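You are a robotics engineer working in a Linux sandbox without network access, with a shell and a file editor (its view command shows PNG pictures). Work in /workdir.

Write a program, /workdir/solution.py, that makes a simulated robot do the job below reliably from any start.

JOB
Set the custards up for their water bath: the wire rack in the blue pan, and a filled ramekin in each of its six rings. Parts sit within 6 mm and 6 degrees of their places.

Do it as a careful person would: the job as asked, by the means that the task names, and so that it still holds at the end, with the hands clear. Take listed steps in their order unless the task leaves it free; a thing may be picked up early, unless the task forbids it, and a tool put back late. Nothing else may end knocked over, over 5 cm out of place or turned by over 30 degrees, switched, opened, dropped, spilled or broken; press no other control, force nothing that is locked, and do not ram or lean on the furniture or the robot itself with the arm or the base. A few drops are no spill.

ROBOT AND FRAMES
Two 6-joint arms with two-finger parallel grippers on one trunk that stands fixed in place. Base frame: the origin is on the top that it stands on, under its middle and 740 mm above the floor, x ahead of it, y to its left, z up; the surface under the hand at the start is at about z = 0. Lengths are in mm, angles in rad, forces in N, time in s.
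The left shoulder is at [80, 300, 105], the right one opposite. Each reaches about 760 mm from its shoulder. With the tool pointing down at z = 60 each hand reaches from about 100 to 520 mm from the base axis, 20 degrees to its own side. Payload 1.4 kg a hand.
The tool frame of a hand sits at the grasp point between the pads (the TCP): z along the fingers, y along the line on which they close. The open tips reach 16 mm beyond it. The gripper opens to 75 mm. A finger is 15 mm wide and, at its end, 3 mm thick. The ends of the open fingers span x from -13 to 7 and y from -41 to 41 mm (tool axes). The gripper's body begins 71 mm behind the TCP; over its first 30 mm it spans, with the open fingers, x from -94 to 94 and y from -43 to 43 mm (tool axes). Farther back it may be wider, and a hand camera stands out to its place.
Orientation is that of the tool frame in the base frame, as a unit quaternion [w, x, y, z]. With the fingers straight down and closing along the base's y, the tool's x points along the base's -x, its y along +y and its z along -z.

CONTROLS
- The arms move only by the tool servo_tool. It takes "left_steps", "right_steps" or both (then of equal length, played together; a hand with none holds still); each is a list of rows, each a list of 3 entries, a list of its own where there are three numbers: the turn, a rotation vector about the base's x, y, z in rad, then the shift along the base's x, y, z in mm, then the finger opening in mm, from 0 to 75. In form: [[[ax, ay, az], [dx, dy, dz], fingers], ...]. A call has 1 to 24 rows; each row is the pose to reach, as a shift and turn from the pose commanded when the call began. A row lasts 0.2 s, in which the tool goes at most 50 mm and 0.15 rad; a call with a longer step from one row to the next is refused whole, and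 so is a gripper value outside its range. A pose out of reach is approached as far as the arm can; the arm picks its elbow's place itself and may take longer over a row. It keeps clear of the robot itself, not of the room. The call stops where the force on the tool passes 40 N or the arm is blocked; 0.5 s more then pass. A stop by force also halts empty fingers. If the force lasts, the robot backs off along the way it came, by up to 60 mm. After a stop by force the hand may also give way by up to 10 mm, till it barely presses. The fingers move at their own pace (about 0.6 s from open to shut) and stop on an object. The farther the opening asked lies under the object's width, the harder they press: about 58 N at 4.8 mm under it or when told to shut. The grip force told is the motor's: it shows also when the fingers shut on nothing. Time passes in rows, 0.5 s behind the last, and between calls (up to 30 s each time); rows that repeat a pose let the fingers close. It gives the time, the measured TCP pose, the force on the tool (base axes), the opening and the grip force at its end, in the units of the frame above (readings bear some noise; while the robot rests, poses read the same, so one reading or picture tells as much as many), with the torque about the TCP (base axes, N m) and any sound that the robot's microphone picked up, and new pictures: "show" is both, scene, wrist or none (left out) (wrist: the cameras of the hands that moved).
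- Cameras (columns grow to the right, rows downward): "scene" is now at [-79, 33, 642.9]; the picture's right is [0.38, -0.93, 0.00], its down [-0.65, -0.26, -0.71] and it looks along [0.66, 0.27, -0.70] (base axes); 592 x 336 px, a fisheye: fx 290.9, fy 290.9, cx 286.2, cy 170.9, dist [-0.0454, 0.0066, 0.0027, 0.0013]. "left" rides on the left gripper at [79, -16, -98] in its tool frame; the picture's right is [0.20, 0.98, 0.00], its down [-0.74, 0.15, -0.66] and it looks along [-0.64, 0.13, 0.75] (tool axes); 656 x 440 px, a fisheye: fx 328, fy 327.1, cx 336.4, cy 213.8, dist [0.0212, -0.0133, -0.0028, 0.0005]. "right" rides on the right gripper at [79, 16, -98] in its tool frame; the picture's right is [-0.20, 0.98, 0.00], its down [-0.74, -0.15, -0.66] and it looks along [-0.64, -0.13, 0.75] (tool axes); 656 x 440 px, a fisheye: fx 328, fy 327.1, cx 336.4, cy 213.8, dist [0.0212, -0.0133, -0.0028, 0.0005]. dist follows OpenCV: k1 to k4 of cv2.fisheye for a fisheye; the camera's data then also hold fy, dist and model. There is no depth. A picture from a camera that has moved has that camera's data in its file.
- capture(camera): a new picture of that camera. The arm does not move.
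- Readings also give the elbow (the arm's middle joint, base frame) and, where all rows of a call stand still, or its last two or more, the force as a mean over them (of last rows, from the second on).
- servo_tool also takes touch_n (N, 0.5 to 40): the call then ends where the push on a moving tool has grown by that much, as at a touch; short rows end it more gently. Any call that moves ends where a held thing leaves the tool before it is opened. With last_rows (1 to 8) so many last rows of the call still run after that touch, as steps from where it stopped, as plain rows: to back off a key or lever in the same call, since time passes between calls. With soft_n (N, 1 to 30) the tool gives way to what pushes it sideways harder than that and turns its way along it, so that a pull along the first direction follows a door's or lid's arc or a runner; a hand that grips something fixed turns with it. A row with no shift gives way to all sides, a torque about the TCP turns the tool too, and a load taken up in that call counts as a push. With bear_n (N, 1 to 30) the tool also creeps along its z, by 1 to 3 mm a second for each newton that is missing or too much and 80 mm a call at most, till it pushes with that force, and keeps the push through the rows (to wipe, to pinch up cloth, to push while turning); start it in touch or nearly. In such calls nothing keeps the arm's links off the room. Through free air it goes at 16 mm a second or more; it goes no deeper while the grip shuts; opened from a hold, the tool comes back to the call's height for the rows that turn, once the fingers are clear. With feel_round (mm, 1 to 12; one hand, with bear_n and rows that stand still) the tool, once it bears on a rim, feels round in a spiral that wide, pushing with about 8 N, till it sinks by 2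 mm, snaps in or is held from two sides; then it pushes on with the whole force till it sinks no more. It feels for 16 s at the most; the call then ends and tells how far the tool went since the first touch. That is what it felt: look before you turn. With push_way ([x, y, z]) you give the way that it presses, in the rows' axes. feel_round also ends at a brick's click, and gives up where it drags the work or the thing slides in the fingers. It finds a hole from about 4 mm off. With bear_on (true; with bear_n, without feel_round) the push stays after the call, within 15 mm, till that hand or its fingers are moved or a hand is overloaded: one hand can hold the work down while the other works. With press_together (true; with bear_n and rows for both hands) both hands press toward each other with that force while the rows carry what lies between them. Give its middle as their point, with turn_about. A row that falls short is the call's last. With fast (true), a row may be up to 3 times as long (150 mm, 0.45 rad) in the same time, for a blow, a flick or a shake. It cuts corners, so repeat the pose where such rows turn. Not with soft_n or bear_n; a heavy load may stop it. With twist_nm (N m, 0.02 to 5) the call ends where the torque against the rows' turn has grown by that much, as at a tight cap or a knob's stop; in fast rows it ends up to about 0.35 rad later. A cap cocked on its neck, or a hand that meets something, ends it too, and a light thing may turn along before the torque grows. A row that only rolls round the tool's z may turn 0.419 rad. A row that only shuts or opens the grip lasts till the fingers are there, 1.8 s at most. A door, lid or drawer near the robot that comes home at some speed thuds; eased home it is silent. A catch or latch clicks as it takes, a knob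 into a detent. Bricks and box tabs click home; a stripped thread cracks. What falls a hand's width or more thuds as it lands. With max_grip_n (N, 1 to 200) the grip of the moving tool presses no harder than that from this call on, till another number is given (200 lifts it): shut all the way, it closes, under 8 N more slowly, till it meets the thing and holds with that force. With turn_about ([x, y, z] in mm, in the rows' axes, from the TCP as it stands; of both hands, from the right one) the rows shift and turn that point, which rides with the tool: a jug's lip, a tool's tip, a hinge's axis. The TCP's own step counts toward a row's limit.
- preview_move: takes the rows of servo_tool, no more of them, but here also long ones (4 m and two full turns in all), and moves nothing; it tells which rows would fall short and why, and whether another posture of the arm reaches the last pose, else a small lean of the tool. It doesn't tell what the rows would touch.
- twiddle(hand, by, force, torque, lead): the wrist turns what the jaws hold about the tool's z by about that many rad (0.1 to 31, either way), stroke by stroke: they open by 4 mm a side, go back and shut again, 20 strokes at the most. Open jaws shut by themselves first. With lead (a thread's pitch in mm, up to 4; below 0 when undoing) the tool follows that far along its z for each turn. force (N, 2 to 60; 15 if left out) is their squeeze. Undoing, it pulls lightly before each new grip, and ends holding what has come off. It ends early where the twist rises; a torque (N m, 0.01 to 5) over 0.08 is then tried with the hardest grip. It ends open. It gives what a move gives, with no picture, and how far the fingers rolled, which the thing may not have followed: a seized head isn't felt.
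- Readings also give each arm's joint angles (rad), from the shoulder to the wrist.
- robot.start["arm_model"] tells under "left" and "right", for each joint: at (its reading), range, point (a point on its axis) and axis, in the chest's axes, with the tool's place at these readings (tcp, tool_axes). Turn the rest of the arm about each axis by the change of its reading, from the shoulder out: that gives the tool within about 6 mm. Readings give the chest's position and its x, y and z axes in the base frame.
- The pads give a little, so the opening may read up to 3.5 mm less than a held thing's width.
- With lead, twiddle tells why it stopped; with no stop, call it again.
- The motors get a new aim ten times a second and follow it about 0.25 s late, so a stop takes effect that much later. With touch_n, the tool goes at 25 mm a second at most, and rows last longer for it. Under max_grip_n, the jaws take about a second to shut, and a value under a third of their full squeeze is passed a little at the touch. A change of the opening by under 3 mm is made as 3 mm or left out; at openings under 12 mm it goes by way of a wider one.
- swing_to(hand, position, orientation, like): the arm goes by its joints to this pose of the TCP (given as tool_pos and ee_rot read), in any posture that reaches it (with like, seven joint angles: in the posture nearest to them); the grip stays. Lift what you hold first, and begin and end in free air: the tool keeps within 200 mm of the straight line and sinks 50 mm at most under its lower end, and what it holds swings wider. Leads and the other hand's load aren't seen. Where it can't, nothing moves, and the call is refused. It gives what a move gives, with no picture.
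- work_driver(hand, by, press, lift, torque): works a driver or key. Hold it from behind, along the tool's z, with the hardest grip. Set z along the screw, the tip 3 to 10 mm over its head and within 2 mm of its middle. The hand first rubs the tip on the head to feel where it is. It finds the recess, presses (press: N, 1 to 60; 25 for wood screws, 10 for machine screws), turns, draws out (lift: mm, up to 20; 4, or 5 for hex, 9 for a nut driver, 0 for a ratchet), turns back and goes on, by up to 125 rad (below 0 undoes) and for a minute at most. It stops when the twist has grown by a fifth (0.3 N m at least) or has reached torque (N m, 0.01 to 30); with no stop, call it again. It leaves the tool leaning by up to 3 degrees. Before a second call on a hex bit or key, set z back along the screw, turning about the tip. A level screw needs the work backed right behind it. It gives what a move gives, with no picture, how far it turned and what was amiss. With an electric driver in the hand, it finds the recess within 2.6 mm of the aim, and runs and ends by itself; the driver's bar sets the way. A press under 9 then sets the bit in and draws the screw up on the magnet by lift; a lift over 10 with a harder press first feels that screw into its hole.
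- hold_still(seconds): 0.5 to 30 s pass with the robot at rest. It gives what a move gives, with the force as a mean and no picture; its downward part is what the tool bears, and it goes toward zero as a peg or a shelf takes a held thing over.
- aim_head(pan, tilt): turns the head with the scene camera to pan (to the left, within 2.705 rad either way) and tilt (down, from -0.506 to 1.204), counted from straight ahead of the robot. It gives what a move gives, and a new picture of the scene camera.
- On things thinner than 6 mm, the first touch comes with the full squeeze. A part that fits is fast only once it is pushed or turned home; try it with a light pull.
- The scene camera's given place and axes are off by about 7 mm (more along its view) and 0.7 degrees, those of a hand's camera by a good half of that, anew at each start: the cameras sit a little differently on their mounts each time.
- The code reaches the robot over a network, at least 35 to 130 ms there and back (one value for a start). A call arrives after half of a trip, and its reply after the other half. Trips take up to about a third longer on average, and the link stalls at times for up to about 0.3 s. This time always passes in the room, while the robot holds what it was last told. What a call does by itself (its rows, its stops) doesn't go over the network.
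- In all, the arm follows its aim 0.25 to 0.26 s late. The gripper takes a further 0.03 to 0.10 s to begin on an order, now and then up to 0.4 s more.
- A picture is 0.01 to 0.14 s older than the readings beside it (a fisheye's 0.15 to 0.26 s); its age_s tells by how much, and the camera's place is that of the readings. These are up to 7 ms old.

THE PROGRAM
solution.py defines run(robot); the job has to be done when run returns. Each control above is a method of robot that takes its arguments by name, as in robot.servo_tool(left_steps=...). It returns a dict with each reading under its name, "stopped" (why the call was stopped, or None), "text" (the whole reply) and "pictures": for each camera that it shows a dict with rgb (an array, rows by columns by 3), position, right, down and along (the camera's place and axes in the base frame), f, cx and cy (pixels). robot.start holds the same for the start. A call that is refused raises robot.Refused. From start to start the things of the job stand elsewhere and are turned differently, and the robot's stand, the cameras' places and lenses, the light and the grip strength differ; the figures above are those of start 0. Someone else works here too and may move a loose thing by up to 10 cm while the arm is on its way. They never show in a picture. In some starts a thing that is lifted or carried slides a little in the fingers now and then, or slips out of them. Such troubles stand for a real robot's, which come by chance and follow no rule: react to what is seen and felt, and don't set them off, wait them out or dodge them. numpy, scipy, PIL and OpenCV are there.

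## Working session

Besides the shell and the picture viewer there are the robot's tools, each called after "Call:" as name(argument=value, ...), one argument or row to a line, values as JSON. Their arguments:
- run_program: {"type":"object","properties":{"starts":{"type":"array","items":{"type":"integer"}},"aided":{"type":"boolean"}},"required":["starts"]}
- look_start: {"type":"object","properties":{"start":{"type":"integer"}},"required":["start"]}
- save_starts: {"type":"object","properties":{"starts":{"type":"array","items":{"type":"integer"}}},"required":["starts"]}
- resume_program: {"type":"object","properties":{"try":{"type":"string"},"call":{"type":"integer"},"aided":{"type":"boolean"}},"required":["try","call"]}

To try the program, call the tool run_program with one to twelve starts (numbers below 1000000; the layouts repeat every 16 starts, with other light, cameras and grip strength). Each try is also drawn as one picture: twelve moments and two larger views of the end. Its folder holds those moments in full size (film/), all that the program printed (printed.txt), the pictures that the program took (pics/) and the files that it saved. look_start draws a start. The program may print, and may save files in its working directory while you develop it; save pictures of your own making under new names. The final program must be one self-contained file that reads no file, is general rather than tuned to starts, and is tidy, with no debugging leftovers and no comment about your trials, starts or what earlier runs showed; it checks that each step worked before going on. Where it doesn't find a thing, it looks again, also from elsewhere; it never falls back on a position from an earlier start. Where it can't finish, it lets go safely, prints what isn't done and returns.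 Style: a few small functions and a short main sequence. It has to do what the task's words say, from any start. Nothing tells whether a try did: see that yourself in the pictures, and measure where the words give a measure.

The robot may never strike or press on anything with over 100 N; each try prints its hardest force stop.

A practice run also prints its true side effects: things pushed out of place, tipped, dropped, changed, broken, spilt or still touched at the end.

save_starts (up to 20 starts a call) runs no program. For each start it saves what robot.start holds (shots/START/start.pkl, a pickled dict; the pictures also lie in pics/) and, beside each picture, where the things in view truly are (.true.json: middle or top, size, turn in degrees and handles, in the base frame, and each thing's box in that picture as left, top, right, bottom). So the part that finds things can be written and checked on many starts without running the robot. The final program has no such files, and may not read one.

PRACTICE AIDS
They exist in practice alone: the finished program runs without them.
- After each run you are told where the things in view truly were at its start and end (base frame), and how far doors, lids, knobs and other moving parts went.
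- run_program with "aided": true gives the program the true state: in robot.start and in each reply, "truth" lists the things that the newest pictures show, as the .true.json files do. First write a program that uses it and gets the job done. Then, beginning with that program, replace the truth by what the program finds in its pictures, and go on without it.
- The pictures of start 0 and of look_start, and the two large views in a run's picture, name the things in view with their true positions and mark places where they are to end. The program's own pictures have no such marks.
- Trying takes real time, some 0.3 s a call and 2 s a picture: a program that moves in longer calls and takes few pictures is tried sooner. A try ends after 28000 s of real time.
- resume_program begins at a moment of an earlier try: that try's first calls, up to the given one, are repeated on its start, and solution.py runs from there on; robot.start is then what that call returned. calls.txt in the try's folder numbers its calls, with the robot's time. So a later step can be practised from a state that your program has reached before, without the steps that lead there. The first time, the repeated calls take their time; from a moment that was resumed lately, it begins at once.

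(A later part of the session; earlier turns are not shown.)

```bash
cd /workdir; cat src/p4_task.py
```

```text
# ---------------------------------------------------------------- moving about

WARY_Z = 175.0                   # of the empty hand while the rack may lie propped on the pan's rim
LOW_Z, HIGH_Z = 126.0, 158.0     # of a carried ramekin's rim: over the others, over the rack's handles
RACK_Z = 80.0                    # of the carried rack's feet
APART = 250.0                    # between the middles of rack and pan when the one is clear of the other
RING_OPENING, WALL_OPENING = 46.0, 22.0


def hand_pose(position, heading, lean):
    """The tool pointing down, its fingers leaning towards the heading."""
    return level_pose(position, heading) @ turn([0, -lean, 0]) @ POINTING_DOWN


def around(arm, heading, radius, height=0.0):
    return arm.base @ turn(UP * heading) @ shift([radius, 0, height])


def rise(arm):
    """Take the empty hand straight up, leaning it outwards as far as the reach demands."""
    if arm.tool[2, 3] < arm.cruise - 10:
        above = shift(UP * (arm.cruise - arm.tool[2, 3])) @ arm.tool
        across = turn(UP * arm.bearing_to(above))[:3, 1]
        poses = [nudged(above, np.r_[-lean * across, 0, 0, 0]) for lean in range(0, 45, 4)]
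        arm.move(next(filter(arm.reaches, poses), above), 30)


def park(arm):
    heading = 45 if arm.side == "left" else -30
    pose = hand_pose(around(arm, heading, 260, arm.cruise)[:3, 3], heading, 15)
    if gap(arm.tool, pose) > 15:
        rise(arm)
        arm.swing(pose)


def vantage(arm, target, swivel, back, height):
    """A tool pose from which the camera sees the target, the hand turned by about swivel from the arm's direction."""
    for z, farther, extra, lean in product((height, min(height, 135)), (0, 70, 140), (0, 40, -40, 70, -70), range(5, 50, 5)):
        heading = arm.bearing_to(target) + swivel + extra
        spot = level_pose(target[:3, 3], heading) @ shift([-back - farther - 2 * lean, 0, 0])
        spot = around(arm, arm.bearing_to(spot), max(gap(spot, arm.base), 175), z)
        pose = hand_pose(spot[:3, 3], heading, lean)
        right, down, ahead = apply(inverse(pose @ arm.mount), target[:3, 3])
        if abs(right) < 0.7 * ahead and down > -0.45 * ahead and arm.reaches(pose):
            return pose
    raise Trouble("a thing lies out of reach")


def look_down_on(arm, target, swivel=0, back=20, height=None):
    pose = vantage(arm, target, swivel, back, height or arm.cruise)
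    rise(arm)
    arm.swing(pose)
    return arm.look()


def grasp(arm, thing, pose, grip, opening):
    """Bring the open fingers to the grip, a tool pose in the thing's frame, and shut them."""
    arm.set_fingers(opening)
    for height, pace in ((40, 25), (4, 12)):
        arm.move(pose @ shift(UP * height) @ grip, pace)
        seen = locate(arm.look(), thing, pose)
        if gap(seen, pose) > 25:
            raise Trouble(f"the {thing.name} has been moved")
        pose = seen
    if np.linalg.norm(arm.settle(pose @ grip)[3:]) > 6:
        raise Trouble(f"the hand cannot get at the {thing.name}")
    arm.set_fingers(0)
    if not arm.holds:
        raise Trouble(f"the fingers missed the {thing.name}")
    arm.held = inverse(arm.tool) @ pose


def carry(arm, thing, pose, pace=25.0, within=np.inf):
    """Take what the hand holds to the pose and see how it sits in the fingers; gives the picture."""
    arm.settle(pose, pace, within)
    view = arm.look()
    if not arm.holds:
        raise Trouble(f"the {thing.name} slipped out of the fingers")
    arm.held = inverse(arm.tool) @ locate(view, thing, arm.load)
    return view


def lower(arm, pose):
    """Ease the load down to the pose or till it rests, which the arm shows by lagging; gives the height left."""
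    over, lag = arm.load[2, 3] - pose[2, 3], 0.0
    while over > 0.5 and lag < 10:
        step = min(max(over / 2, 5), 10)
        arm.move(shift(UP * (over - step)) @ pose)
        over, before = arm.load[2, 3] - pose[2, 3], over
        lag += step - (before - over)
    return over


def let_go(arm, opening):
    arm.set_fingers(opening)
    arm.move(shift(UP * 30) @ arm.tool, 12)
    rise(arm)


def free_hand(arm):
    """Put back what the hand still holds, along the way it came, and lift the hand clear."""
    if arm.holds:
        origin, *way = arm.trail or [arm.load]
        for pose in reversed(way):
            if gap(pose, arm.load) > 10 or pose[2, 3] > arm.load[2, 3] + 10:
                arm.move(pose, 20)
        lower(arm, shift(UP * -10) @ origin)
        let_go(arm, arm.width + 18)
    arm.held = np.eye(4)
    rise(arm)


# ---------------------------------------------------------------- what is known of the table

class Job:
    def __init__(self, robot):
        self.robot, self.left, self.right = robot, Arm(robot, "left"), Arm(robot, "right")
        self.pan = self.rack = None
        self.setbacks = 0     # in the step at hand
        self.drift = np.array([1.5, 0.0])   # of the rack, in its axes, as the leaning hand bears down on it
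        self.filled = set()   # numbers of the rings that hold a ramekin
        self.loose = []       # poses of the other ramekins

    def bath(self, *rings):
        """The rack as it looks in the pan, with the ramekins set so far and perhaps others in these rings."""
        return RACK._replace(outline=partial(bath_outline, self.filled.union(rings)), may_tilt=False)

    def seat(self, ring):
        return self.rack @ shift(RINGS[ring] + UP * SEAT_Z)

    def find_bath(self, view, *rings):
        self.rack = locate(view, self.bath(*rings), self.rack, 130)
        self.pan = shift(UP * -PAN_FLOOR) @ self.rack

    def clearance(self, points):
        """Least distance from the points to the pan, the handles, the leaflet, the ramekins and the robot."""
        x, y, z = apply(inverse(self.pan), points).T
        gaps = [np.maximum(np.abs(box_distance(x, y, PAN_X, PAN_Y) + 3.5) - 3.5, z - PAN_H),
                np.maximum(box_distance(np.abs(x) - HANDLE_X, y, 6.5, 36), z - HANDLE_Z - 10),
                np.maximum(PAN_Y + 15 + 0.4 * z - y, np.abs(x) - 225)]
        posts = [(cup, RIM_R) for cup in self.loose + [self.seat(ring) for ring in self.filled]]
        posts += [(foot @ shift(UP * 300), 70) for foot in (self.left.base, self.right.base, np.eye(4))]
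        for post, radius in posts:
            x, y, z = apply(inverse(post), points).T
            gaps.append(np.maximum(np.hypot(x, y) - radius, z))
        return np.min(gaps)


def table_views(job):
    """Pictures of the table: from the head with the arms out of the way, then from the hands."""
    park(job.left)
    park(job.right)
    for pan, tilt in ((0.0, 0.9), (-0.5, 0.9), (0.55, 0.85), (0.0, 1.15)):
        yield View(job.robot.aim_head(pan=pan, tilt=tilt)["pictures"]["scene"])
    for arm, inwards in ((job.left, -1), (job.right, 1)):
        for heading, radius in product((-20, 20, 60), (400, 220)):
            yield look_down_on(arm, around(arm, inwards * heading, radius))
        park(arm)


def look_into_pan(job):
    return look_down_on(job.left, job.pan, heading_of(job.pan) + 90 - job.left.bearing_to(job.pan), 45)


def find_pan(job):
    for view in table_views(job):
        found = best_fit(view, pan_outline, candidates(view, PAN, np.array([350.0, 150, 0]), 350, 5), (1, 5, 20, 8))
        snap("head pan", view, [(pan_outline, found.pose)]); note("head pan", found.match, int(found.count), p6(found.pose))  # dev
        if found.match > 0.7 and found.count > 110:
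            return levelled(facing(found.pose, -90, 180), 0)
    raise Trouble("cannot find the pan")


def sight_pan(job):
    """Find the pan with the hand's camera; if it is clear, also its far end from the posture that sets the rack in."""
    job.pan = locate(look_into_pan(job), PAN, job.pan, 130, LEVEL)
    if gap(job.rack, job.pan) > APART:
        end = job.pan @ shift([PAN_X, -30, 0])
        view = look_down_on(job.left, end, heading_of(end) - job.left.bearing_to(end), 25, 90)
        job.pan = locate(view, PAN, job.pan, 130, (0.5, 1, 6, 2))


def find_rack(job):
    arm = job.left
    spots = [around(arm, heading, 400) for heading in (40, 70, 5, -30, -60)]
    for spot in spots if job.rack is None else [job.rack] + spots:
        for _ in range(2):   # what is only glimpsed gets a second look
            view = look_down_on(arm, spot)
            found = best_fit(view, rack_outline, candidates(view, RACK, spot[:3, 3] * [1, 1, 0], 200, 7), LOOSE)
            snap("find rack", view, [(rack_outline, found.pose)]); note("find rack", found.match, int(found.count), p6(found.pose))  # dev
            if found.match > 0.7 and found.count > 200:
                return found.pose
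            if found.match < 0.55:
                break
            spot = found.pose
    raise Trouble("cannot find the rack")


def calibrate(arm, thing, pose, height):
    """Learn the arm's errors from several views of a level thing; gives the thing's pose."""
    for count, (swivel, aside) in enumerate(((25, 50), (0, -60), (-35, 10))):
        target = level_pose(pose[:3, 3], arm.bearing_to(pose)) @ shift([0, aside, 0])
        view = look_down_on(arm, target, swivel, 40)
        guesses = [view.pose @ turn([x, y, 0]) @ inverse(view.pose) @ pose for x, y in product((0, -4, 4, -8, 8), repeat=2)]
        seen = locate(view, thing, best_fit(view, thing.outline, guesses, LOOSE).pose, 60, LOOSE)
        pose = arm.learn(seen, height, count > 0)
    return pose


def find_ramekins(job):
    """Note the ramekins that are not in their rings, the nearest to the left arm first; gives the picture."""
    seats = [job.seat(ring) for ring in job.filled]
    for view in table_views(job):
        cups = ramekins_in(view, np.array([350.0, 50]), 480, 20, AFAR)
        job.loose = sorted((cup for cup in cups if all(gap(cup, seat) > 50 for seat in seats)),
                           key=partial(gap, job.left.base))
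        if job.loose:
            return view
    raise Trouble("cannot find another ramekin")


def free_spot(job, view):
    """A plain, free patch of the table that both arms reach with ease."""
    colour, handy = cv2.blur(view.blue, (5, 5)), shift([170, 10, 0])

    def cost(spot):
        disc = apply(spot, np.vstack([circle(radius, UP, 16)[0] for radius in (30, 60)]))
        return (gap(spot, handy) + 400 * np.ptp(read(colour, view.pixels(disc)[None]))
                + 5 * max(0, 90 - job.clearance(spot[None, :3, 3])))

    return shift(UP * CUP_H) @ min((shift([x, y, 0]) for x in range(140, 330, 15) for y in range(-110, 140, 15)), key=cost)


# ---------------------------------------------------------------- the rack

def ring_pinch(lean):
    """Fingers inside the two middle rings, both edges of each finger on the wire."""
    return hand_pose(UP * RING_Z, 0, lean) @ shift([7.5, 0, 4.5])


def pick_rack(job):
    arm, sighted = job.left, job.rack
    seen = locate(look_down_on(arm, sighted), RACK, sighted, 130, LOOSE)
    seen = facing(seen, arm.bearing_to(seen) - 25 if gap(seen, job.pan) > APART else -90, 180)
    for height, rack, lean in product((RACK_Z, 50, 25), (seen, seen @ turn(UP * 180)), (8, 12, 16, 21, 2, 26)):
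        if all(arm.reaches(stop @ ring_pinch(lean)) for stop in (rack, rack @ shift(UP * 40), levelled(rack, height))):
            break
    else:
        raise Trouble("the rack is out of reach")
    note("PICK RACK", height, lean, p6(rack))  # dev
    grasp(arm, RACK, rack, ring_pinch(lean), RING_OPENING)
    if gap(sighted, job.pan) < 30:
        # Seen together with the pan, and now again from this posture, the rack shows how far the two views differ.
        job.pan = shift(arm.load[:3, 3] - sighted[:3, 3]) @ job.pan
    carry(arm, RACK, levelled(arm.load, height), 15)


def set_in_pan(job):
    arm, rack = job.left, job.left.load
    if abs(heading_of(rack) - heading_of(job.pan)) > 20:
        # The rack is turned well short of the leaflet; the wrist allows the last of the turn only near the pan.
        aside = job.pan @ shift([-125, -55, RACK_Z])
        spot = shift([min(rack[0, 3], aside[0, 3]), rack[1, 3], RACK_Z])
        turned = max(heading_of(aside), arm.bearing_to(spot) - 100)
        for heading in (heading_of(rack), (heading_of(rack) + turned) / 2):
            arm.move(spot @ turn(UP * heading))
        carry(arm, RACK, spot @ turn(UP * turned))
        carry(arm, RACK, aside)
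    carry(arm, RACK, levelled(job.pan, RACK_Z))
    view = carry(arm, RACK, levelled(job.pan, job.pan[2, 3] + 62), 12, 2)
    hide_rack(view, arm.load)
    pan = fit(view, pan_outline, job.pan, (0.7, 2, 4, 2), 6)
    snap("pan", view, [(pan_outline, pan.pose)]); note("HOVER pan", pan.match, int(pan.count), p6(pan.pose), step_between(job.pan, pan.pose))  # dev
    if pan.match < 0.6 or gap(pan.pose, job.pan) > 10:
        raise Trouble("the pan is not where it was seen")
    place = levelled(pan.pose, pan.pose[2, 3] + PAN_FLOOR) @ shift([*-job.drift, 0])
    arm.settle(shift(UP * 28) @ place, 10, 1.5)
    if lower(arm, shift(UP * -2) @ place) > 12:
        raise Trouble("the rack has caught on the pan's rim")
    job.rack = arm.load
    let_go(arm, RING_OPENING)


def rack_in_place(job, just_set=False):
    """Whether the rack lies flat in the middle of the pan."""
    view = look_into_pan(job)
    job.rack = facing(locate(view, job.bath()._replace(may_tilt=True), job.rack, 130), heading_of(job.pan), 180)
    pan = best_fit(view, pan_outline, around_guess(job.rack @ shift(UP * -PAN_FLOOR), 4), FLAT, 5)
    miss = inverse(pan.pose) @ job.rack
    note("RACK MISS", pan.match, step_between(pan.pose, job.rack), tilt_of(job.rack), job.rack[2, 3])  # dev
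    if pan.match < 0.7 or tilt_of(job.rack) > 3.5 or job.rack[2, 3] > PAN_H / 2:
        return False
    if just_set:
        job.drift += miss[:2, 3] / 2
    return abs(heading_of(miss)) < 3 and gap(miss, np.eye(4)) < min(3.2 + job.setbacks / 2, 4.5)


def set_rack(job):
    job.left.cruise = WARY_Z
    job.pan = find_pan(job)
    job.rack = find_rack(job)
    if not job.left.sightings:
        job.rack = calibrate(job.left, RACK, job.rack, 0)
    if gap(job.rack, job.pan) > 30 or not rack_in_place(job):
        sight_pan(job)
        pick_rack(job)
        set_in_pan(job)
        if not rack_in_place(job, just_set=True):
            raise Trouble("the rack does not sit in the middle of the pan")
    job.left.cruise = TRAVEL_Z
    job.rack = calibrate(job.left, job.bath(), job.rack, PAN_FLOOR)


# ---------------------------------------------------------------- the ramekins

HAND = np.vstack([finger_points(corners, side, WALL_OPENING) for side in (-1, 1) for corners in (
    polyline([(7, 2.5, 16), (8, 7, -12), (8.5, 18, -40)], 8)[0], polyline([(-5, 2.5, 16), (-24, 7, -10), (-46, 18, -42)], 8)[0])]
    + list(product((-48, 14, 55, 94), (-40, 0, 40), (-75, -100))))


def wall_pinch(side, lean):
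    """Fingers flat on the wall at the ramekin's left or right side, their tips above the custard."""
    return shift([0, side * (RIM_R - 2.6), -4.5]) @ turn([-side * TAPER, 0, 0]) @ hand_pose([0, 0, 0], 0, lean) @ shift([1.5, 0, -11])


def way_out(job, arm, cup):
    """Where a ramekin is lifted to, and from there the nearest place at which the arm moves freely."""
    heading = np.clip(arm.bearing_to(cup), -60, 60)
    inner = around(arm, heading, np.clip(gap(cup, arm.base) - 90, 260, 380), HIGH_Z)
    foot = np.linspace(cup[:3, 3], inner[:3, 3], 10) * [1, 1, 0] + UP * (HANDLE_Z - 5)
    x, y, _ = apply(inverse(job.pan), foot).T
    by_handle = box_distance(np.abs(x) - HANDLE_X, y, 6.5, 36).min() < RIM_R + 25
    return levelled(cup, HIGH_Z if by_handle else LOW_Z), inner


def best_posture(job, arm, cup, grip):
    """The cost of working on a ramekin at this pose with this grip, and its frame turned to suit best."""
    options = []
    for swivel in range(-90, 91, 15):
        pose = facing(cup, arm.bearing_to(cup) + swivel)
        options.append((abs(swivel) / 8 + 3 * max(0, 12 - job.clearance(apply(pose @ grip, HAND))), pose))
    for cost, pose in sorted(options, key=lambda option: option[0]):
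        if all(arm.reaches(stop @ grip) for stop in (way_out(job, arm, pose)[0], pose @ shift(UP * 40), pose)):
            return cost, pose
    return np.inf, cup


def best_pinch(job, arm, cup, goal):
    """The grip that suits both the ramekin and its goal best, and the ramekin's frame for it.

    After a setback, the two sides of the ramekin are favoured by turns.
    """
    best, shunned = (np.inf, None, None), (-1) ** job.setbacks
    for lean, side in product((12, 17, 22, 27, 32, 37), (-1, 1)):
        if lean < best[0]:
            grip = wall_pinch(side, lean)
            cost, pose = best_posture(job, arm, cup, grip)
            if cost < np.inf:
                cost += lean + best_posture(job, arm, goal, grip)[0] + (side == shunned) * 5 * job.setbacks
            if cost < best[0]:
                best = (cost, grip, pose)
                note("   pinch", side, lean, cost, heading_of(pose) - arm.bearing_to(pose))  # dev
    if best[1] is None:
        raise Trouble("a ramekin is out of reach")
    return best[1:]


def pick_ramekin(job, arm, cup, goal):
    """Take up the loose ramekin nearest to that pose; gives where it stood."""
    seats = [job.seat(ring) for ring in job.filled]
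    seen = ramekins_in(look_down_on(arm, cup), cup[:3, 3], 170, 8, LOOSE)
    seen = sorted((other for other in seen if all(gap(other, seat) > 40 for seat in seats)), key=partial(gap, cup))
    if not seen or gap(seen[0], cup) > 60:
        raise Trouble("a ramekin is not where it was seen")
    job.loose = seen[1:] + [other for other in job.loose if all(gap(other, known) > 55 for known in seen + [cup])]
    grip, cup = best_pinch(job, arm, seen[0], goal)
    grasp(arm, RAMEKIN, cup, grip, WALL_OPENING + 6)
    above, inner = way_out(job, arm, cup)
    carry(arm, RAMEKIN, shift(UP * 25) @ cup, 8)
    arm.move(shift(UP * 4) @ above, 15)
    carry(arm, RAMEKIN, inner, 20)
    return cup


def set_on_table(job, arm, spot):
    spot = best_posture(job, arm, spot, inverse(arm.held))[1]
    above, inner = way_out(job, arm, spot)
    arm.move(inner)
    carry(arm, RAMEKIN, above, 20)
    carry(arm, RAMEKIN, shift(UP * 22) @ spot, 15)
    lower(arm, shift(UP * -8) @ spot)
    cup = arm.load
    let_go(arm, WALL_OPENING)
    return cup


def sight_ring(job, pose, pace, within=np.inf):
    """Carry the ramekin to the pose, and find the rack anew in the same picture."""
    view = carry(job.left, RAMEKIN, pose, pace, within)
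    hide_ramekin(view, job.left.load)
    job.find_bath(view)


def set_in_ring(job, ring):
    arm = job.left
    sight_ring(job, way_out(job, arm, job.seat(ring))[1], 25)
    seat = best_posture(job, arm, job.seat(ring), inverse(arm.held))[1]
    sight_ring(job, way_out(job, arm, seat)[0], 20, 3)
    for _ in range(3):
        for height in (45, 27):
            sight_ring(job, shift(UP * height) @ facing(job.seat(ring), heading_of(seat)), 12, 2)
        seat = facing(job.seat(ring), heading_of(seat))
        arm.settle(shift(UP * 24) @ seat, within=1.5)
        over = lower(arm, shift(UP * -2) @ seat)
        note("OVER", over, step_between(seat, arm.load))  # dev
        if over < 12:
            return let_go(arm, WALL_OPENING)
    raise Trouble("a ramekin has caught on its ring")


def inspect_ring(job, ring):
    """Note whether a ramekin sits right in the ring; gives one that is in the ring's way instead, if any."""
    job.filled.discard(ring)
    view = look_down_on(job.left, job.seat(ring), (0, -25, 25)[job.setbacks % 3], 10)
    job.find_bath(view, ring)
    seat = job.seat(ring)
    cup = fit(view, partial(ramekin_outline, in_ring=True), seat, CLOSE, 4)
    placed = inverse(seat) @ cup.pose
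    snap("seated", view, [(partial(ramekin_outline, in_ring=True), cup.pose)]); note("RING", ring, cup.match, int(cup.count), placed[:3, 3], tilt_of(placed))  # dev
    if cup.match > 0.7 and tilt_of(placed) < 5 and np.hypot(*placed[:2, 3]) < 6 and abs(placed[2, 3]) < 6:
        job.filled.add(ring)
        return None
    for cup in ramekins_in(view, seat[:3, 3], 100, 5, LOOSE):
        if gap(cup, seat) < 85:
            return cup
    bare = fit(view, partial(empty_ring_outline, ring, job.filled), job.rack, FIXED, 1)
    note("BARE", ring, bare.match, int(bare.count))  # dev
    if bare.match < 0.55 or bare.count < 12:
        raise Trouble(f"cannot tell whether ring {ring + 1} is empty")
    return None


def fetch_ramekin(job):
    """The pose of a ramekin that the left arm can take; one that is too far is first brought nearer."""
    view = find_ramekins(job)
    cup = job.loose[job.setbacks // 3 % len(job.loose)]
    arm = min(job.left, job.right, key=lambda arm: gap(cup, arm.base))
    if gap(cup, job.left.base) > 460 or (arm is job.right and (cup[0, 3] < 120 or job.setbacks % 3 == 2)):
        park(job.left)
        if not arm.sightings and job.setbacks < 2:
            calibrate(arm, job.bath(), job.rack, PAN_FLOOR)
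        spot = free_spot(job, view)
        note("RELAY", arm.side, p6(cup), p6(spot))  # dev
        pick_ramekin(job, arm, cup, spot)
        cup = set_on_table(job, arm, spot)
    park(job.right)
    return cup


def fill_ring(job, ring):
    park(job.right)
    astray = inspect_ring(job, ring)
    if ring not in job.filled:
        cup = fetch_ramekin(job) if astray is None else astray
        note("FILL", ring, p6(cup))  # dev
        pick_ramekin(job, job.left, cup, job.seat(ring))
        set_in_ring(job, ring)
        inspect_ring(job, ring)
    if ring not in job.filled:
        raise Trouble(f"the ramekin does not sit right in ring {ring + 1}")


# ---------------------------------------------------------------- the job

def persist(job, step, *arguments):
    """Try a step till it works, freeing the hands after each setback; gives whether it did."""
    for job.setbacks in range(12):
        try:
            for arm in (job.left, job.right):
                free_hand(arm)
            step(job, *arguments)
            return True
        except (Trouble, job.robot.Refused) as trouble:
            print("Setback:", trouble)
            note("SETBACK", job.left.reading["time_s"], trouble)  # dev
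    return False


def stand_clear(job):
    park(job.left)
    park(job.right)


def run(robot):
    job = Job(robot)
    if persist(job, set_rack):
        for ring in list(range(6)) * 2:   # the second round checks each ring once more
            persist(job, fill_ring, ring)
        empty = [ring + 1 for ring in range(6) if ring not in job.filled]
        print(f"Not done: no ramekin sits in rings {empty}." if empty else "The rack and all six ramekins are set.")
    else:
        print("Not done: the rack is not in the pan, and no ramekin is set.")
    persist(job, stand_clear)
```

```bash
cd /workdir; cat src/p1_geom.py src/p2_vision.py
```

```text
"""Set the wire rack in the blue pan, then a filled ramekin in each of its six rings.

The head camera tells roughly where things are. Every grasp and every setting down is
steered by the hand's camera, which fits outline models of the things to its pictures.
Lengths are in mm, angles in degrees unless named otherwise; poses are 4 x 4 matrices.
"""
from collections import namedtuple
from functools import partial
from itertools import product

import cv2
import numpy as np
from scipy.optimize import least_squares
from scipy.spatial.transform import Rotation

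UP = np.array([0.0, 0.0, 1.0])

# Ramekin: the origin is in the middle of its rim.
RIM_R, BEAD_R, CUP_H, TAPER = 44.2, 2.0, 49.0, 5.0
FOOT_R, FOOT_DEPTH, CUSTARD_R, CUSTARD_DEPTH = 40.7, 44.3, 35.9, 16.5
# Rack and pan: the origin is under the middle, x runs along the long side.
RING_R, RING_Z, BAR_Z, HANDLE_X, HANDLE_Z = 44.75, 28.3, 8.7, 156.0, 88.0
RINGS = [np.array([x, y, 0.0]) for y in (54.0, -54.0) for x in (-108.0, 0.0, 108.0)]
SEAT_Z = 57.7
PAN_X, PAN_Y, PAN_H, PAN_FLANGE, PAN_FLOOR = 173.0, 118.0, 50.0, 8.0, 3.5


# ---------------------------------------------------------------- geometry

def unit(v):
    return v / (np.linalg.norm(v, axis=-1, keepdims=True) + 1e-12)


def turn(vector):
    """Pose that turns by a rotation vector given in degrees."""
    pose = np.eye(4)
    pose[:3, :3] = cv2.Rodrigues(np.radians(np.asarray(vector, float)))[0]
    return pose


def shift(vector):
    pose = np.eye(4)
    pose[:3, 3] = vector
    return pose


def frame(position, axes):
    pose = shift(position)
    pose[:3, :3] = Rotation.from_matrix(np.transpose(axes)).as_matrix()
    return pose


def inverse(pose):
    return np.linalg.inv(pose)


def apply(pose, points):
    return np.asarray(points) @ pose[:3, :3].T + pose[:3, 3]


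def rotation_of(pose):
    return Rotation.from_matrix(pose[:3, :3]).as_rotvec(degrees=True)


def nudged(pose, step):
    """The pose turned about its origin by step[:3] and shifted by step[3:], in base axes."""
    return shift(pose[:3, 3] + step[3:]) @ turn(step[:3]) @ shift(-pose[:3, 3]) @ pose


def step_between(start, end):
    return np.r_[rotation_of(end @ inverse(start)), end[:3, 3] - start[:3, 3]]


def level_pose(position, yaw=0.0):
    return shift(position) @ turn(UP * yaw)


def bearing(vector):
    return np.degrees(np.arctan2(vector[1], vector[0]))


def heading_of(pose):
    return bearing(pose[:3, 0])


def facing(pose, heading, period=0.01):
    """The pose turned about its own z, by a multiple of the period, to face the heading."""
    angle = bearing(pose[:3, :3].T @ turn(UP * heading)[:3, 0])
    return pose @ turn(UP * period * round(angle / period))


def levelled(pose, height):
    return level_pose([*pose[:2, 3], height], heading_of(pose))


def tilt_of(pose):
    return np.degrees(np.arccos(np.clip(pose[2, 2], -1, 1)))


def gap(a, b):
    """Distance between two poses seen from above."""
    return np.linalg.norm(a[:2, 3] - b[:2, 3])


def box_distance(x, y, half_x, half_y):
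    return np.maximum(np.abs(x) - half_x, np.abs(y) - half_y)


def polyline(corners, spacing):
    """Points along a line through the corners, and its direction at each."""
    points, along = [], []
    for a, b in zip(np.array(corners[:-1], float), np.array(corners[1:], float)):
        n = max(1, round(np.linalg.norm(b - a) / spacing))
        points.append(a + np.outer((np.arange(n) + 0.5) / n, b - a))
        along.append(np.tile(unit(b - a), (n, 1)))
    return np.vstack(points), np.vstack(along)


def circle(radius, centre, n=48):
    a = np.arange(n) * 2 * np.pi / n
    return radius * np.c_[np.cos(a), np.sin(a), 0 * a] + centre, np.c_[-np.sin(a), np.cos(a), 0 * a]


def joined(curves):
    return tuple(np.vstack(part) for part in zip(*curves))


class Trouble(Exception):
    """A step did not work out."""


# ---------------------------------------------------------------- pictures

class View:
    """A fisheye picture, the pose of its camera, and a mask of the pixels worth reading."""

    def __init__(self, picture, pose=None):
        self.pose = stated_pose(picture) if pose is None else pose
        self.focal = np.array([picture["f"], picture.get("fy", picture["f"])])
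        self.centre = np.array([picture["cx"], picture["cy"]])
        self.lens = np.r_[np.asarray(picture.get("dist", np.zeros(4)))[::-1], 1.0]
        self.rgb = picture["rgb"]
        self.tone = np.log(self.rgb.astype(np.float32) + 12)
        red, green, blue = cv2.split(self.tone)
        self.bright = (red + green + blue) / 3
        self.creamy = 1.6 * green - blue
        self.blue = blue - red
        lit = cv2.blur(self.rgb.max(axis=2), (5, 5)) > 6
        self.clear = cv2.erode(lit.astype(np.uint8), np.ones((7, 7)), borderValue=0)

    @property
    def eye(self):
        return self.pose[:3, 3]

    def pixels(self, points):
        p = (np.asarray(points) - self.eye) @ self.pose[:3, :3]
        radius = np.hypot(p[..., 0], p[..., 1]) + 1e-9
        angle = np.arctan2(radius, p[..., 2])
        scale = angle * np.polyval(self.lens, np.minimum(angle, 1.5) ** 2) / radius
        return self.centre + self.focal * p[..., :2] * scale[..., None]

    def hide(self, points):
        """Mask out what lies behind the convex hull of these points."""
        hull = cv2.convexHull(np.round(self.pixels(points)).astype(np.int32))
        cv2.fillConvexPoly(self.clear, hull, 0)


def stated_pose(picture):
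    return frame(picture["position"], [picture["right"], picture["down"], picture["along"]])


def read(image, pixels, mode=cv2.INTER_LINEAR):
    return cv2.remap(image, pixels.astype(np.float32), None, mode)


# A probe tells, from the picture's values beside a line, how well an edge or a wire runs there.

def wire_probe(view, at, width):
    left, right = at(view.tone, -width / 2 - 1.3), at(view.tone, width / 2 + 1.3)
    cores = [at(view.tone, width * k) for k in (-0.3, 0, 0.3)]
    apart = [np.mean([np.linalg.norm(c - side, axis=2) for c in cores], axis=0) for side in (left, right)]
    return (np.minimum(*apart) - 0.3 * np.linalg.norm(left - right, axis=2)) / 0.2


def rim_probe(view, at, width):
    core = at(view.bright, 0)
    rises = [core - at(view.bright, side * (width / 2 + 1)) for side in (-1, 1)]
    return (np.minimum(*rises) + 0.5 * np.minimum(np.maximum(*rises), 0.3)) / 0.2


def fall(at, image):
    """Drop of the image's value from the inner to the outer side of the line."""
    return at(image, -1.5) + at(image, -0.7) - at(image, 0.7) - at(image, 1.5)


def custard_probe(view, at, width):
    return fall(at, view.creamy) / 0.4


def enamel_probe(view, at, width):
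    """Goes by the surplus of blue over the surroundings' tint, which a reflection on the enamel does not lessen."""
    tint = np.exp(np.percentile(at(view.blue, 3 * width), 70))
    surplus = np.maximum(np.exp(view.tone[..., 2]) - tint * np.exp(view.tone[..., 0]), 0)
    return fall(at, surplus) / (0.5 * np.percentile(at(surplus, -width / 2), 75) + 5)


def china_probe(view, at, width):
    change = fall(at, view.tone)
    return np.linalg.norm(change, axis=2) * np.where(change.sum(axis=2) > 0, 1, 0.6) / 0.6


def finger_probe(view, at, width):
    change = fall(at, view.tone)
    return np.linalg.norm(change, axis=2) * np.where(change.sum(axis=2) < 0, 1, 0.5) / 0.8


# ---------------------------------------------------------------- outlines of the things

# Points of an outline, directions along it, directions to its outer side, probe and width.
Part = namedtuple("Part", "points along outward probe width")


def part(curve, probe, width=0.0, keep=slice(None)):
    points, along = curve[0][keep], curve[1][keep]
    return Part(points, along, np.cross(along, UP), probe, width)


def sight_line(points, eye, z):
    """Where the lines from the points to the eye pass the height z."""
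    return points + (eye - points) * (z - points[:, 2:]) / (eye[2] - points[:, 2:])


def rack_outline(eye):
    wires = [circle(RING_R, ring + UP * RING_Z) for ring in RINGS]
    bars = []
    for s in (-1, 1):
        wires.append(polyline([(-146, s * 102, RING_Z), (146, s * 102, RING_Z)], 8))
        wires.append(polyline([(s * HANDLE_X, -92, RING_Z), (s * HANDLE_X, 92, RING_Z)], 8))
        for t in (-1, 1):
            wires.append(polyline([(s * HANDLE_X, t * 35, z) for z in (RING_Z + 5, HANDLE_Z - 8)], 5))
            bars.append(polyline([(x, s * 54 + t * 20, BAR_Z) for x in (-140, 140)], 12))
    grips = [polyline([(s * HANDLE_X, y, HANDLE_Z) for y in (-22, 22)], 4) for s in (-1, 1)]
    return [part(joined(wires), wire_probe, 2.8), part(joined(bars), wire_probe, 5.5),
            part(joined(grips), wire_probe, 13.0)]


def pan_outline(eye):
    """The sides of the pan that have a clear silhouette: the flange's, or the foot's where that shows beyond it."""
    parts, (least, most) = [], (0.45, 9) if eye[2] > 450 else (0.12, 1.6)
    for x, y, z in ((PAN_X, PAN_Y, PAN_H - 1.5), (PAN_X - 5, PAN_Y - 5, 1)):
        sides = [((x, 16 - y), (x, y - 16)), ((x - 16, y), (16 - x, y)),
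                 ((-x, y - 16), (-x, 16 - y)), ((16 - x, -y), (x - 16, -y))]
        points, along = joined([polyline([(*a, z), (*b, z)], 5) for a, b in sides])
        beyond = ((eye - points) * np.cross(along, UP)).sum(axis=1) / (eye[2] - z)
        clear = (-most < beyond) & (beyond < least) if z > 1 else beyond > 0.45
        parts.append(part((points, along), enamel_probe, PAN_FLANGE, clear))
    return parts


def ramekin_outline(eye, in_ring=False):
    """The custard's border and the ramekin's silhouette; from afar or in a ring, the rim stands in for that."""
    def radius_at(points, z):
        return np.linalg.norm(sight_line(points, eye, z)[:, :2], axis=1)

    bead, along = circle(RIM_R - BEAD_R, -UP * BEAD_R, 72)
    across = BEAD_R * unit(np.cross(along, eye - bead))
    front = ((eye - bead) * (np.cross(along, UP) - UP * np.radians(TAPER))).sum(axis=1)
    custard = circle(CUSTARD_R, -UP * CUSTARD_DEPTH, 72)
    parts = [part(custard, custard_probe, keep=radius_at(custard[0], -BEAD_R) < RIM_R - 2 * BEAD_R - 1),
             part((bead - across, along), custard_probe, keep=radius_at(bead - across, -CUSTARD_DEPTH) < CUSTARD_R - 1)]
    rim = part((bead + across / 4, along), rim_probe, 3.4)
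    if np.linalg.norm(eye) > 330:
        return parts + [rim]
    foot = part(circle(FOOT_R, -UP * FOOT_DEPTH, 72), china_probe, keep=front > 8)
    return parts + [part((bead + across, along), china_probe, keep=front < 0), rim if in_ring else foot]


def behind_ramekin(points, eye, ring, margin):
    hidden = np.zeros(len(points), bool)
    for depth in (0, 15, 30, 45):
        centre = RINGS[ring] + UP * (SEAT_Z - depth)
        off_axis = np.linalg.norm(sight_line(points, eye, centre[2]) - centre, axis=1)
        hidden |= (off_axis < RIM_R + margin - depth / 8) & (points[:, 2] < centre[2])
    return hidden


def bath_outline(filled, eye):
    """What the pan's wall and the ramekins in the filled rings leave in sight of the rack."""
    parts = []
    for piece in rack_outline(eye):
        x, y, _ = sight_line(piece.points, eye, PAN_H - PAN_FLOOR).T
        seen = (box_distance(x, y, PAN_X - PAN_FLANGE, PAN_Y - PAN_FLANGE) < -2) | (piece.points[:, 2] > PAN_H)
        for ring in filled:
            seen &= ~behind_ramekin(piece.points, eye, ring, 2)
        parts.append(part(piece, piece.probe, piece.width, seen))
    return parts


def empty_ring_outline(ring, filled, eye):
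    """The wires in sight that a ramekin in this ring would hide."""
    return [part(piece, piece.probe, piece.width, behind_ramekin(piece.points, eye, ring, -3))
            for piece in bath_outline(filled, eye)]


FINGER_BACK = [(7.0, 2.5, 16), (8.2, 6.8, -12.2), (8.5, 18.1, -40)]
FINGER_FACE = [(7.0, 0, 16), (-5.1, 0, 16), (-24.3, 0, -10), (-45.6, 0, -42)]


def finger_points(corners, side, opening):
    return (np.array(corners) + [0, opening / 2, 0]) * [1, side, 1]


def finger_outline(opening):
    """The edges of both fingers that the hand's camera sees against the room, in the tool frame."""
    parts = []
    for side in (-1, 1):
        for corners, outward in ((FINGER_BACK, side), (FINGER_FACE, -side)):
            points, along = polyline(finger_points(corners, side, opening), 3)
            parts.append(Part(points, along, np.tile([0, outward, 0], (len(points), 1)), finger_probe, 0.0))
    return parts


def hide_fingers(view, tool, opening):
    root = [(14, 32, -52), (14, 32, -72), (14, -2, -72), (-48, -2, -72), (9, 4, 18), (-7, -1, 18)]
    for side in (-1, 1):
        view.hide(apply(tool, finger_points(FINGER_BACK + FINGER_FACE + root, side, opening)))


def hide_ramekin(view, pose):
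    view.hide(apply(pose, np.vstack([circle(RIM_R + 2, UP)[0], circle(FOOT_R + 1, -UP * CUP_H)[0]])))


def hide_rack(view, pose):
    for piece in rack_outline(view.eye):
        starts, ends = (apply(pose, piece.points + way * piece.along) for way in (-6, 6))
        widths = piece.width * view.focal[0] / np.linalg.norm(starts - view.eye, axis=1)
        for start, end, width in zip(view.pixels(starts), view.pixels(ends), widths):
            cv2.line(view.clear, np.int32(start), np.int32(end), 0, int(width) + 5)


# ---------------------------------------------------------------- fitting outlines to pictures

Fit = namedtuple("Fit", "pose match count")
LOOSE, LEVEL, CLOSE, STEADY = (6, 6, 20, 12), (1, 6, 20, 4), (1.5, 2, 8, 6), (0.7, 1, 1.5, 2)
AFAR, FLAT, FIXED = (5, 5, 20, 6), (0.1, 3, 10, 0.3), (0.1, 0.1, 0.1, 0.1)


def in_sight(view, pose, outline):
    """The parts of the outline, each cut down to the points that the picture can show."""
    parts = []
    for piece in outline(apply(inverse(pose), view.eye)):
        if len(piece.points):
            seen = read(view.clear, view.pixels(apply(pose, piece.points))[None], cv2.INTER_NEAREST)[0] > 0
            parts.append(Part(*(values[seen] for values in piece[:3]), piece.probe, piece.width))
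    return [piece for piece in parts if len(piece.points)]


def find_edges(view, pose, piece, spread):
    """For each point of the piece: where the picture shows it, the normal there, and a weight."""
    points = apply(pose, piece.points)
    pixels = view.pixels(points)
    along = unit(view.pixels(apply(pose, piece.points + piece.along)) - pixels)
    normal = along[:, ::-1] * [1, -1]
    outer = view.pixels(apply(pose, piece.points + piece.outward)) - pixels
    normal *= np.where((normal * outer).sum(axis=1) < 0, -1, 1)[:, None]
    width = piece.width * view.focal[0] / np.linalg.norm(points - view.eye, axis=1)[:, None]
    offsets = np.linspace(-2, 2, 41) * max(spread, 2)

    def at(image, aside):
        line = pixels[:, None] + (offsets + aside)[..., None] * normal[:, None]
        return sum(read(image, line + k * along[:, None]) for k in (-1.5, 0, 1.5)) / 3

    answer = piece.probe(view, at, width)
    best = np.argmax(answer * np.exp(-0.5 * (offsets / max(spread, 2)) ** 2), axis=1)
    found = pixels + offsets[best, None] * normal
    weight = np.clip(answer[np.arange(len(best)), best] - 0.25, 0, 1) * read(view.clear, found[None], cv2.INTER_NEAREST)[0]
    return piece.points, found, normal, weight


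def fit(view, outline, guess, slack, spread=10.0):
    """Pull an outline onto the picture from a guess that is good to slack (tilt, turn, place, height).

    Gives the pose, the share of the visible outline that the picture bears out, and its count of points.
    """
    pose, stiffness = guess, np.diag(np.repeat(2 / np.array(slack), [2, 1, 2, 1]))
    for reach in np.r_[np.geomspace(spread * view.focal[0] / np.linalg.norm(guess[:3, 3] - view.eye), 2, 6), 2]:
        pieces = in_sight(view, pose, outline)
        if not pieces:
            return Fit(guess, 0.0, 0)
        points, found, normal, weight = map(np.concatenate, zip(*[find_edges(view, pose, p, reach) for p in pieces]))

        def misses(candidate):
            return ((view.pixels(apply(candidate, points)) - found) * normal).sum(axis=1)

        slope = np.array([misses(nudged(pose, 0.01 * e)) - misses(pose) for e in np.eye(6)]).T / 0.01
        for _ in range(5):
            miss = misses(pose)
            trust = np.sqrt(weight / (1 + (3 * miss / reach) ** 2))
            rows = np.vstack([slope * trust[:, None], stiffness])
            wanted = -np.r_[miss * trust, stiffness @ step_between(guess, pose)]
            pose = nudged(pose, np.linalg.lstsq(rows, wanted, rcond=None)[0])
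    good = np.minimum(2 * weight, 1) * (np.abs(misses(pose)) < 1.5)
    return Fit(pose, good.sum() / max(len(good), 1), good.sum())


def merit(found):
    return found.count * found.match ** 2


def best_fit(view, outline, guesses, slack, spread=10.0):
    return max((fit(view, outline, guess, slack, spread) for guess in guesses), key=merit, default=Fit(np.eye(4), 0.0, 0))


# ---------------------------------------------------------------- searching pictures

def wire_distance(x, y):
    rings = [np.abs(np.hypot(x - ring[0], y - ring[1]) - RING_R) for ring in RINGS]
    return np.min(rings + [np.abs(box_distance(x, y, HANDLE_X, 102))], axis=0)


def thin_lines(view):
    plain = np.log(cv2.medianBlur(view.rgb, 15).astype(np.float32) + 12)
    return np.minimum(np.linalg.norm(view.tone - plain, axis=2), 0.3)


def blue_patches(view):
    return np.maximum(view.blue, np.percentile(view.blue[view.clear > 0], 50))


def creamy_patches(view):
    return np.maximum(view.creamy, np.percentile(view.creamy[view.clear > 0], 70))


# Seen from above at the height level, a thing's shade is higher where shape(x, y) is below zero
# than in a band around that. size bounds it; yaws are the turns to try; a turn by period leaves it alike.
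Thing = namedtuple("Thing", "name outline shade shape band level size yaws period may_tilt")
PAN = Thing("pan", pan_outline, blue_patches,
            lambda x, y: np.abs(box_distance(x, y, PAN_X, PAN_Y) + 15) - 15, 25, 45, 235, range(-180, 0, 6), 180, False)
RACK = Thing("rack", rack_outline, thin_lines,
             lambda x, y: wire_distance(x, y) - 4, 8, RING_Z, 200, range(-90, 90, 3), 180, True)
RAMEKIN = Thing("ramekin", ramekin_outline, creamy_patches,
                lambda x, y: np.hypot(x, y) - 30, 20, -CUSTARD_DEPTH, 54, [0], 0.01, True)


def candidates(view, thing, centre, radius, count):
    """The level poses within radius of the centre that look most like the thing."""
    cell = 3.0
    span, reach = (np.arange(-(r // cell), r // cell + 1) * cell for r in (radius + thing.size, thing.size))
    x, y = np.meshgrid(span, span)
    ground = centre + np.dstack([x, y, np.full_like(x, thing.level)])
    pixels = view.pixels(ground)
    valid = np.float32(read(view.clear, pixels, cv2.INTER_NEAREST) * (unit(view.eye - ground)[..., 2] > 0.25))
    shade = read(thing.shade(view), pixels) * valid

    def mean_under(mask):
        kernel = np.float32(mask / mask.sum())
        cover = cv2.filter2D(valid, -1, kernel)
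        return cv2.filter2D(shade, -1, kernel) / np.maximum(cover, 0.01), np.maximum(cover, 0)

    scores = []
    for yaw in thing.yaws:
        local = np.dstack(np.meshgrid(reach, reach)) @ turn(UP * yaw)[:2, :2]
        distance = thing.shape(local[..., 0], local[..., 1])
        inner, inner_cover = mean_under(distance < 0)
        outer, outer_cover = mean_under((distance >= 0) & (distance < thing.band))
        scores.append((inner - outer) * np.sqrt(np.minimum(inner_cover, outer_cover)))
    score, yaws, poses = np.array(scores) * (np.hypot(x, y) < radius), np.array(thing.yaws), []
    while len(poses) < count and score.max() > 0:
        k, i, j = np.unravel_index(np.argmax(score), score.shape)
        poses.append(level_pose(centre + [x[i, j], y[i, j], 0], yaws[k]))
        score[np.abs(yaws - yaws[k]) < 15] *= np.hypot(x - x[i, j], y - y[i, j]) > 45
    return poses


def leanings(pose):
    return [nudged(pose, np.r_[x, y, 0, 0, 0, 0]) for x, y in ((0, 0), (11, 0), (-11, 0), (0, 11), (0, -11))]


def around_guess(pose, distance):
    return [shift([x, y, 0]) @ pose for x, y in product((0, -distance, distance), repeat=2)]


def locate(view, thing, guess, radius=40, slack=CLOSE):
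    """The pose of a thing last known at the guess; if it is not there, it is sought within the radius."""
    found = max((fit(view, thing.outline, guess, slack, spread) for spread in (3, 10)), key=merit)
    if found.match < 0.8:
        near = [facing(pose, heading_of(guess), thing.period) for pose in candidates(view, thing, guess[:3, 3], radius, 5)]
        if thing.may_tilt:
            other = best_fit(view, thing.outline, near + leanings(guess), LOOSE)
        else:
            other = best_fit(view, thing.outline, near, LEVEL)
        note("   search", thing.name, found.match, int(found.count), "->", other.match, int(other.count))  # dev
        if other.match > found.match + 0.1 and other.count > found.count:
            found = other
    snap(thing.name, view, [(thing.outline, found.pose)]); note(thing.name, found.match, int(found.count), p6(found.pose), "d", step_between(guess, found.pose))  # dev
    if found.match < 0.55 or found.count < 30:
        raise Trouble(f"cannot see the {thing.name}")
    return facing(found.pose, heading_of(guess), thing.period)


def ramekins_in(view, centre, radius, tries, slack):
    """The poses of the ramekins that the picture shows within the radius of the centre."""
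    cups = []
    for guess in candidates(view, RAMEKIN, np.r_[centre[:2], CUP_H + 5], radius, tries):
        found = fit(view, ramekin_outline, guess, slack)
        if 0.25 < found.match < 0.9:
            found = best_fit(view, ramekin_outline, leanings(guess) + around_guess(guess, 9)[1:], slack)
        if found.match > 0.78 and found.count > 55 and all(gap(found.pose, cup) > 60 for cup in cups):
            cups.append(found.pose)
        if found.match > 0.66: note("   cup?", found.match, int(found.count), p6(found.pose))  # dev
    snap("cups", view, [(ramekin_outline, cup) for cup in cups])  # dev
    return cups
```

```bash
cd /workdir; cat dev/build.py; cat dev/cover.py; cat dev/cover2.py; cat dev/final.py; ls runs | tail -12
```

```text
import sys,glob,re
src=''.join(open(f).read() for f in sorted(glob.glob('/workdir/src/p*.py')))
if sys.argv[1:]==['final']:
    src=''.join(l for l in src.splitlines(True) if not l.rstrip().endswith('# dev'))
else:
    src+=open('/workdir/dev/tail.py').read()+''.join(open(f).read() for f in sys.argv[1:])
open('/workdir/solution.py','w').write(src); compile(src,'solution.py','exec'); print(len(src.splitlines()),'lines')
exec(open('/workdir/dev/lib.py').read())
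note=lambda *a:None
job=Job(FakeRobot(0)); job.pan=level_pose([385,225,0],-90); job.rack=shift(UP*3.5)@job.pan
if len(sys.argv)>1:
    for a in (job.left,job.right): a.errors=np.array([0,-1,-1,-3,1,2,-13,0,-8.])*float(sys.argv[1])
xs=range(20,661,40)
print('     ',*[f'{x:5d}' for x in xs])
for y in range(-420,341,40):
    row=[]
    for x in xs:
        cup=shift([x,y,49.])
        if job.clearance(cup[None,:3,3]-UP*10)<44 or (abs(x-385)<118 and abs(y-225)<173): row.append('    .'); continue
        arm=min(job.left,job.right,key=lambda a:gap(cup,a.base))
        relay=gap(cup,job.left.base)>460 or (arm is job.right and x<120)
        if not relay: arm=job.left
        goal=shift([160,60,49.]) if relay else job.seat(2)
        s=arm.side[0].upper()
        try: vantage(arm,cup,0,20,150)
        except Trouble: s+='v'
        try:
            grip,pose=best_pinch(job,arm,cup,goal); s+=str(round(tilt_of(grip@POINTING_DOWN)))
            if job.clearance(apply(pose@grip,HAND))<3: s+='c'
        except Trouble: s+='XX'
        row.append(f'{s:>5}')
    print(f'{y:5d}',*row,flush=True)
exec(open('/workdir/dev/lib.py').read())
import time
job=Job(FakeRobot(0)); arm=job.left
for k in (2,1,0,-1):
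  arm.errors=np.array([0,-1,-1,-3,1,2,-13,0,-8.])*k
  for h,z in ((150,49),(175,0)):
    row=[]
    for r in (115,130,150,170,200,250,400,500,600,700,750):
        t=time.time()
        try: p=vantage(arm,around(arm,10,r,z),0,20,h); row.append(f'{r}:{gap(p,arm.base):.0f}/{tilt_of(p@POINTING_DOWN):.0f}/{time.time()-t:.1f}s')
        except Trouble: row.append(f'{r}:XX')
    print(k,h,*row)
exec(open('/workdir/dev/lib.py').read())
np.set_printoptions(precision=1)
for run in sorted(sum([glob.glob(f'/workdir/runs/{a}*') for a in sys.argv[1:]],[])):
    run=os.path.basename(run); L=open(f'runs/{run}/log.txt').read().split('\n'); print('==',run)
    for k,l in enumerate(L):
        if l.startswith('RACK MISS'):
            i=int([x for x in L[:k] if x.startswith('  snap')][-1].split()[1]); th,_=load_truth(run,i)
            T,R=[facing([true_pose(t) for t in th if t['name']==n][0],-90,180) for n in ('enamel pan','wire rack')]
            print('  ',l[:48],'true',step_between(T,R)[2:5])
        elif l.startswith('SETB'): print('  ',l[:70])
029_start39
029_start40
029_start41
029_start42
029_start43
030_start36
030_start40
030_start41
030_start44
030_start45
030_start46
030_start47
```

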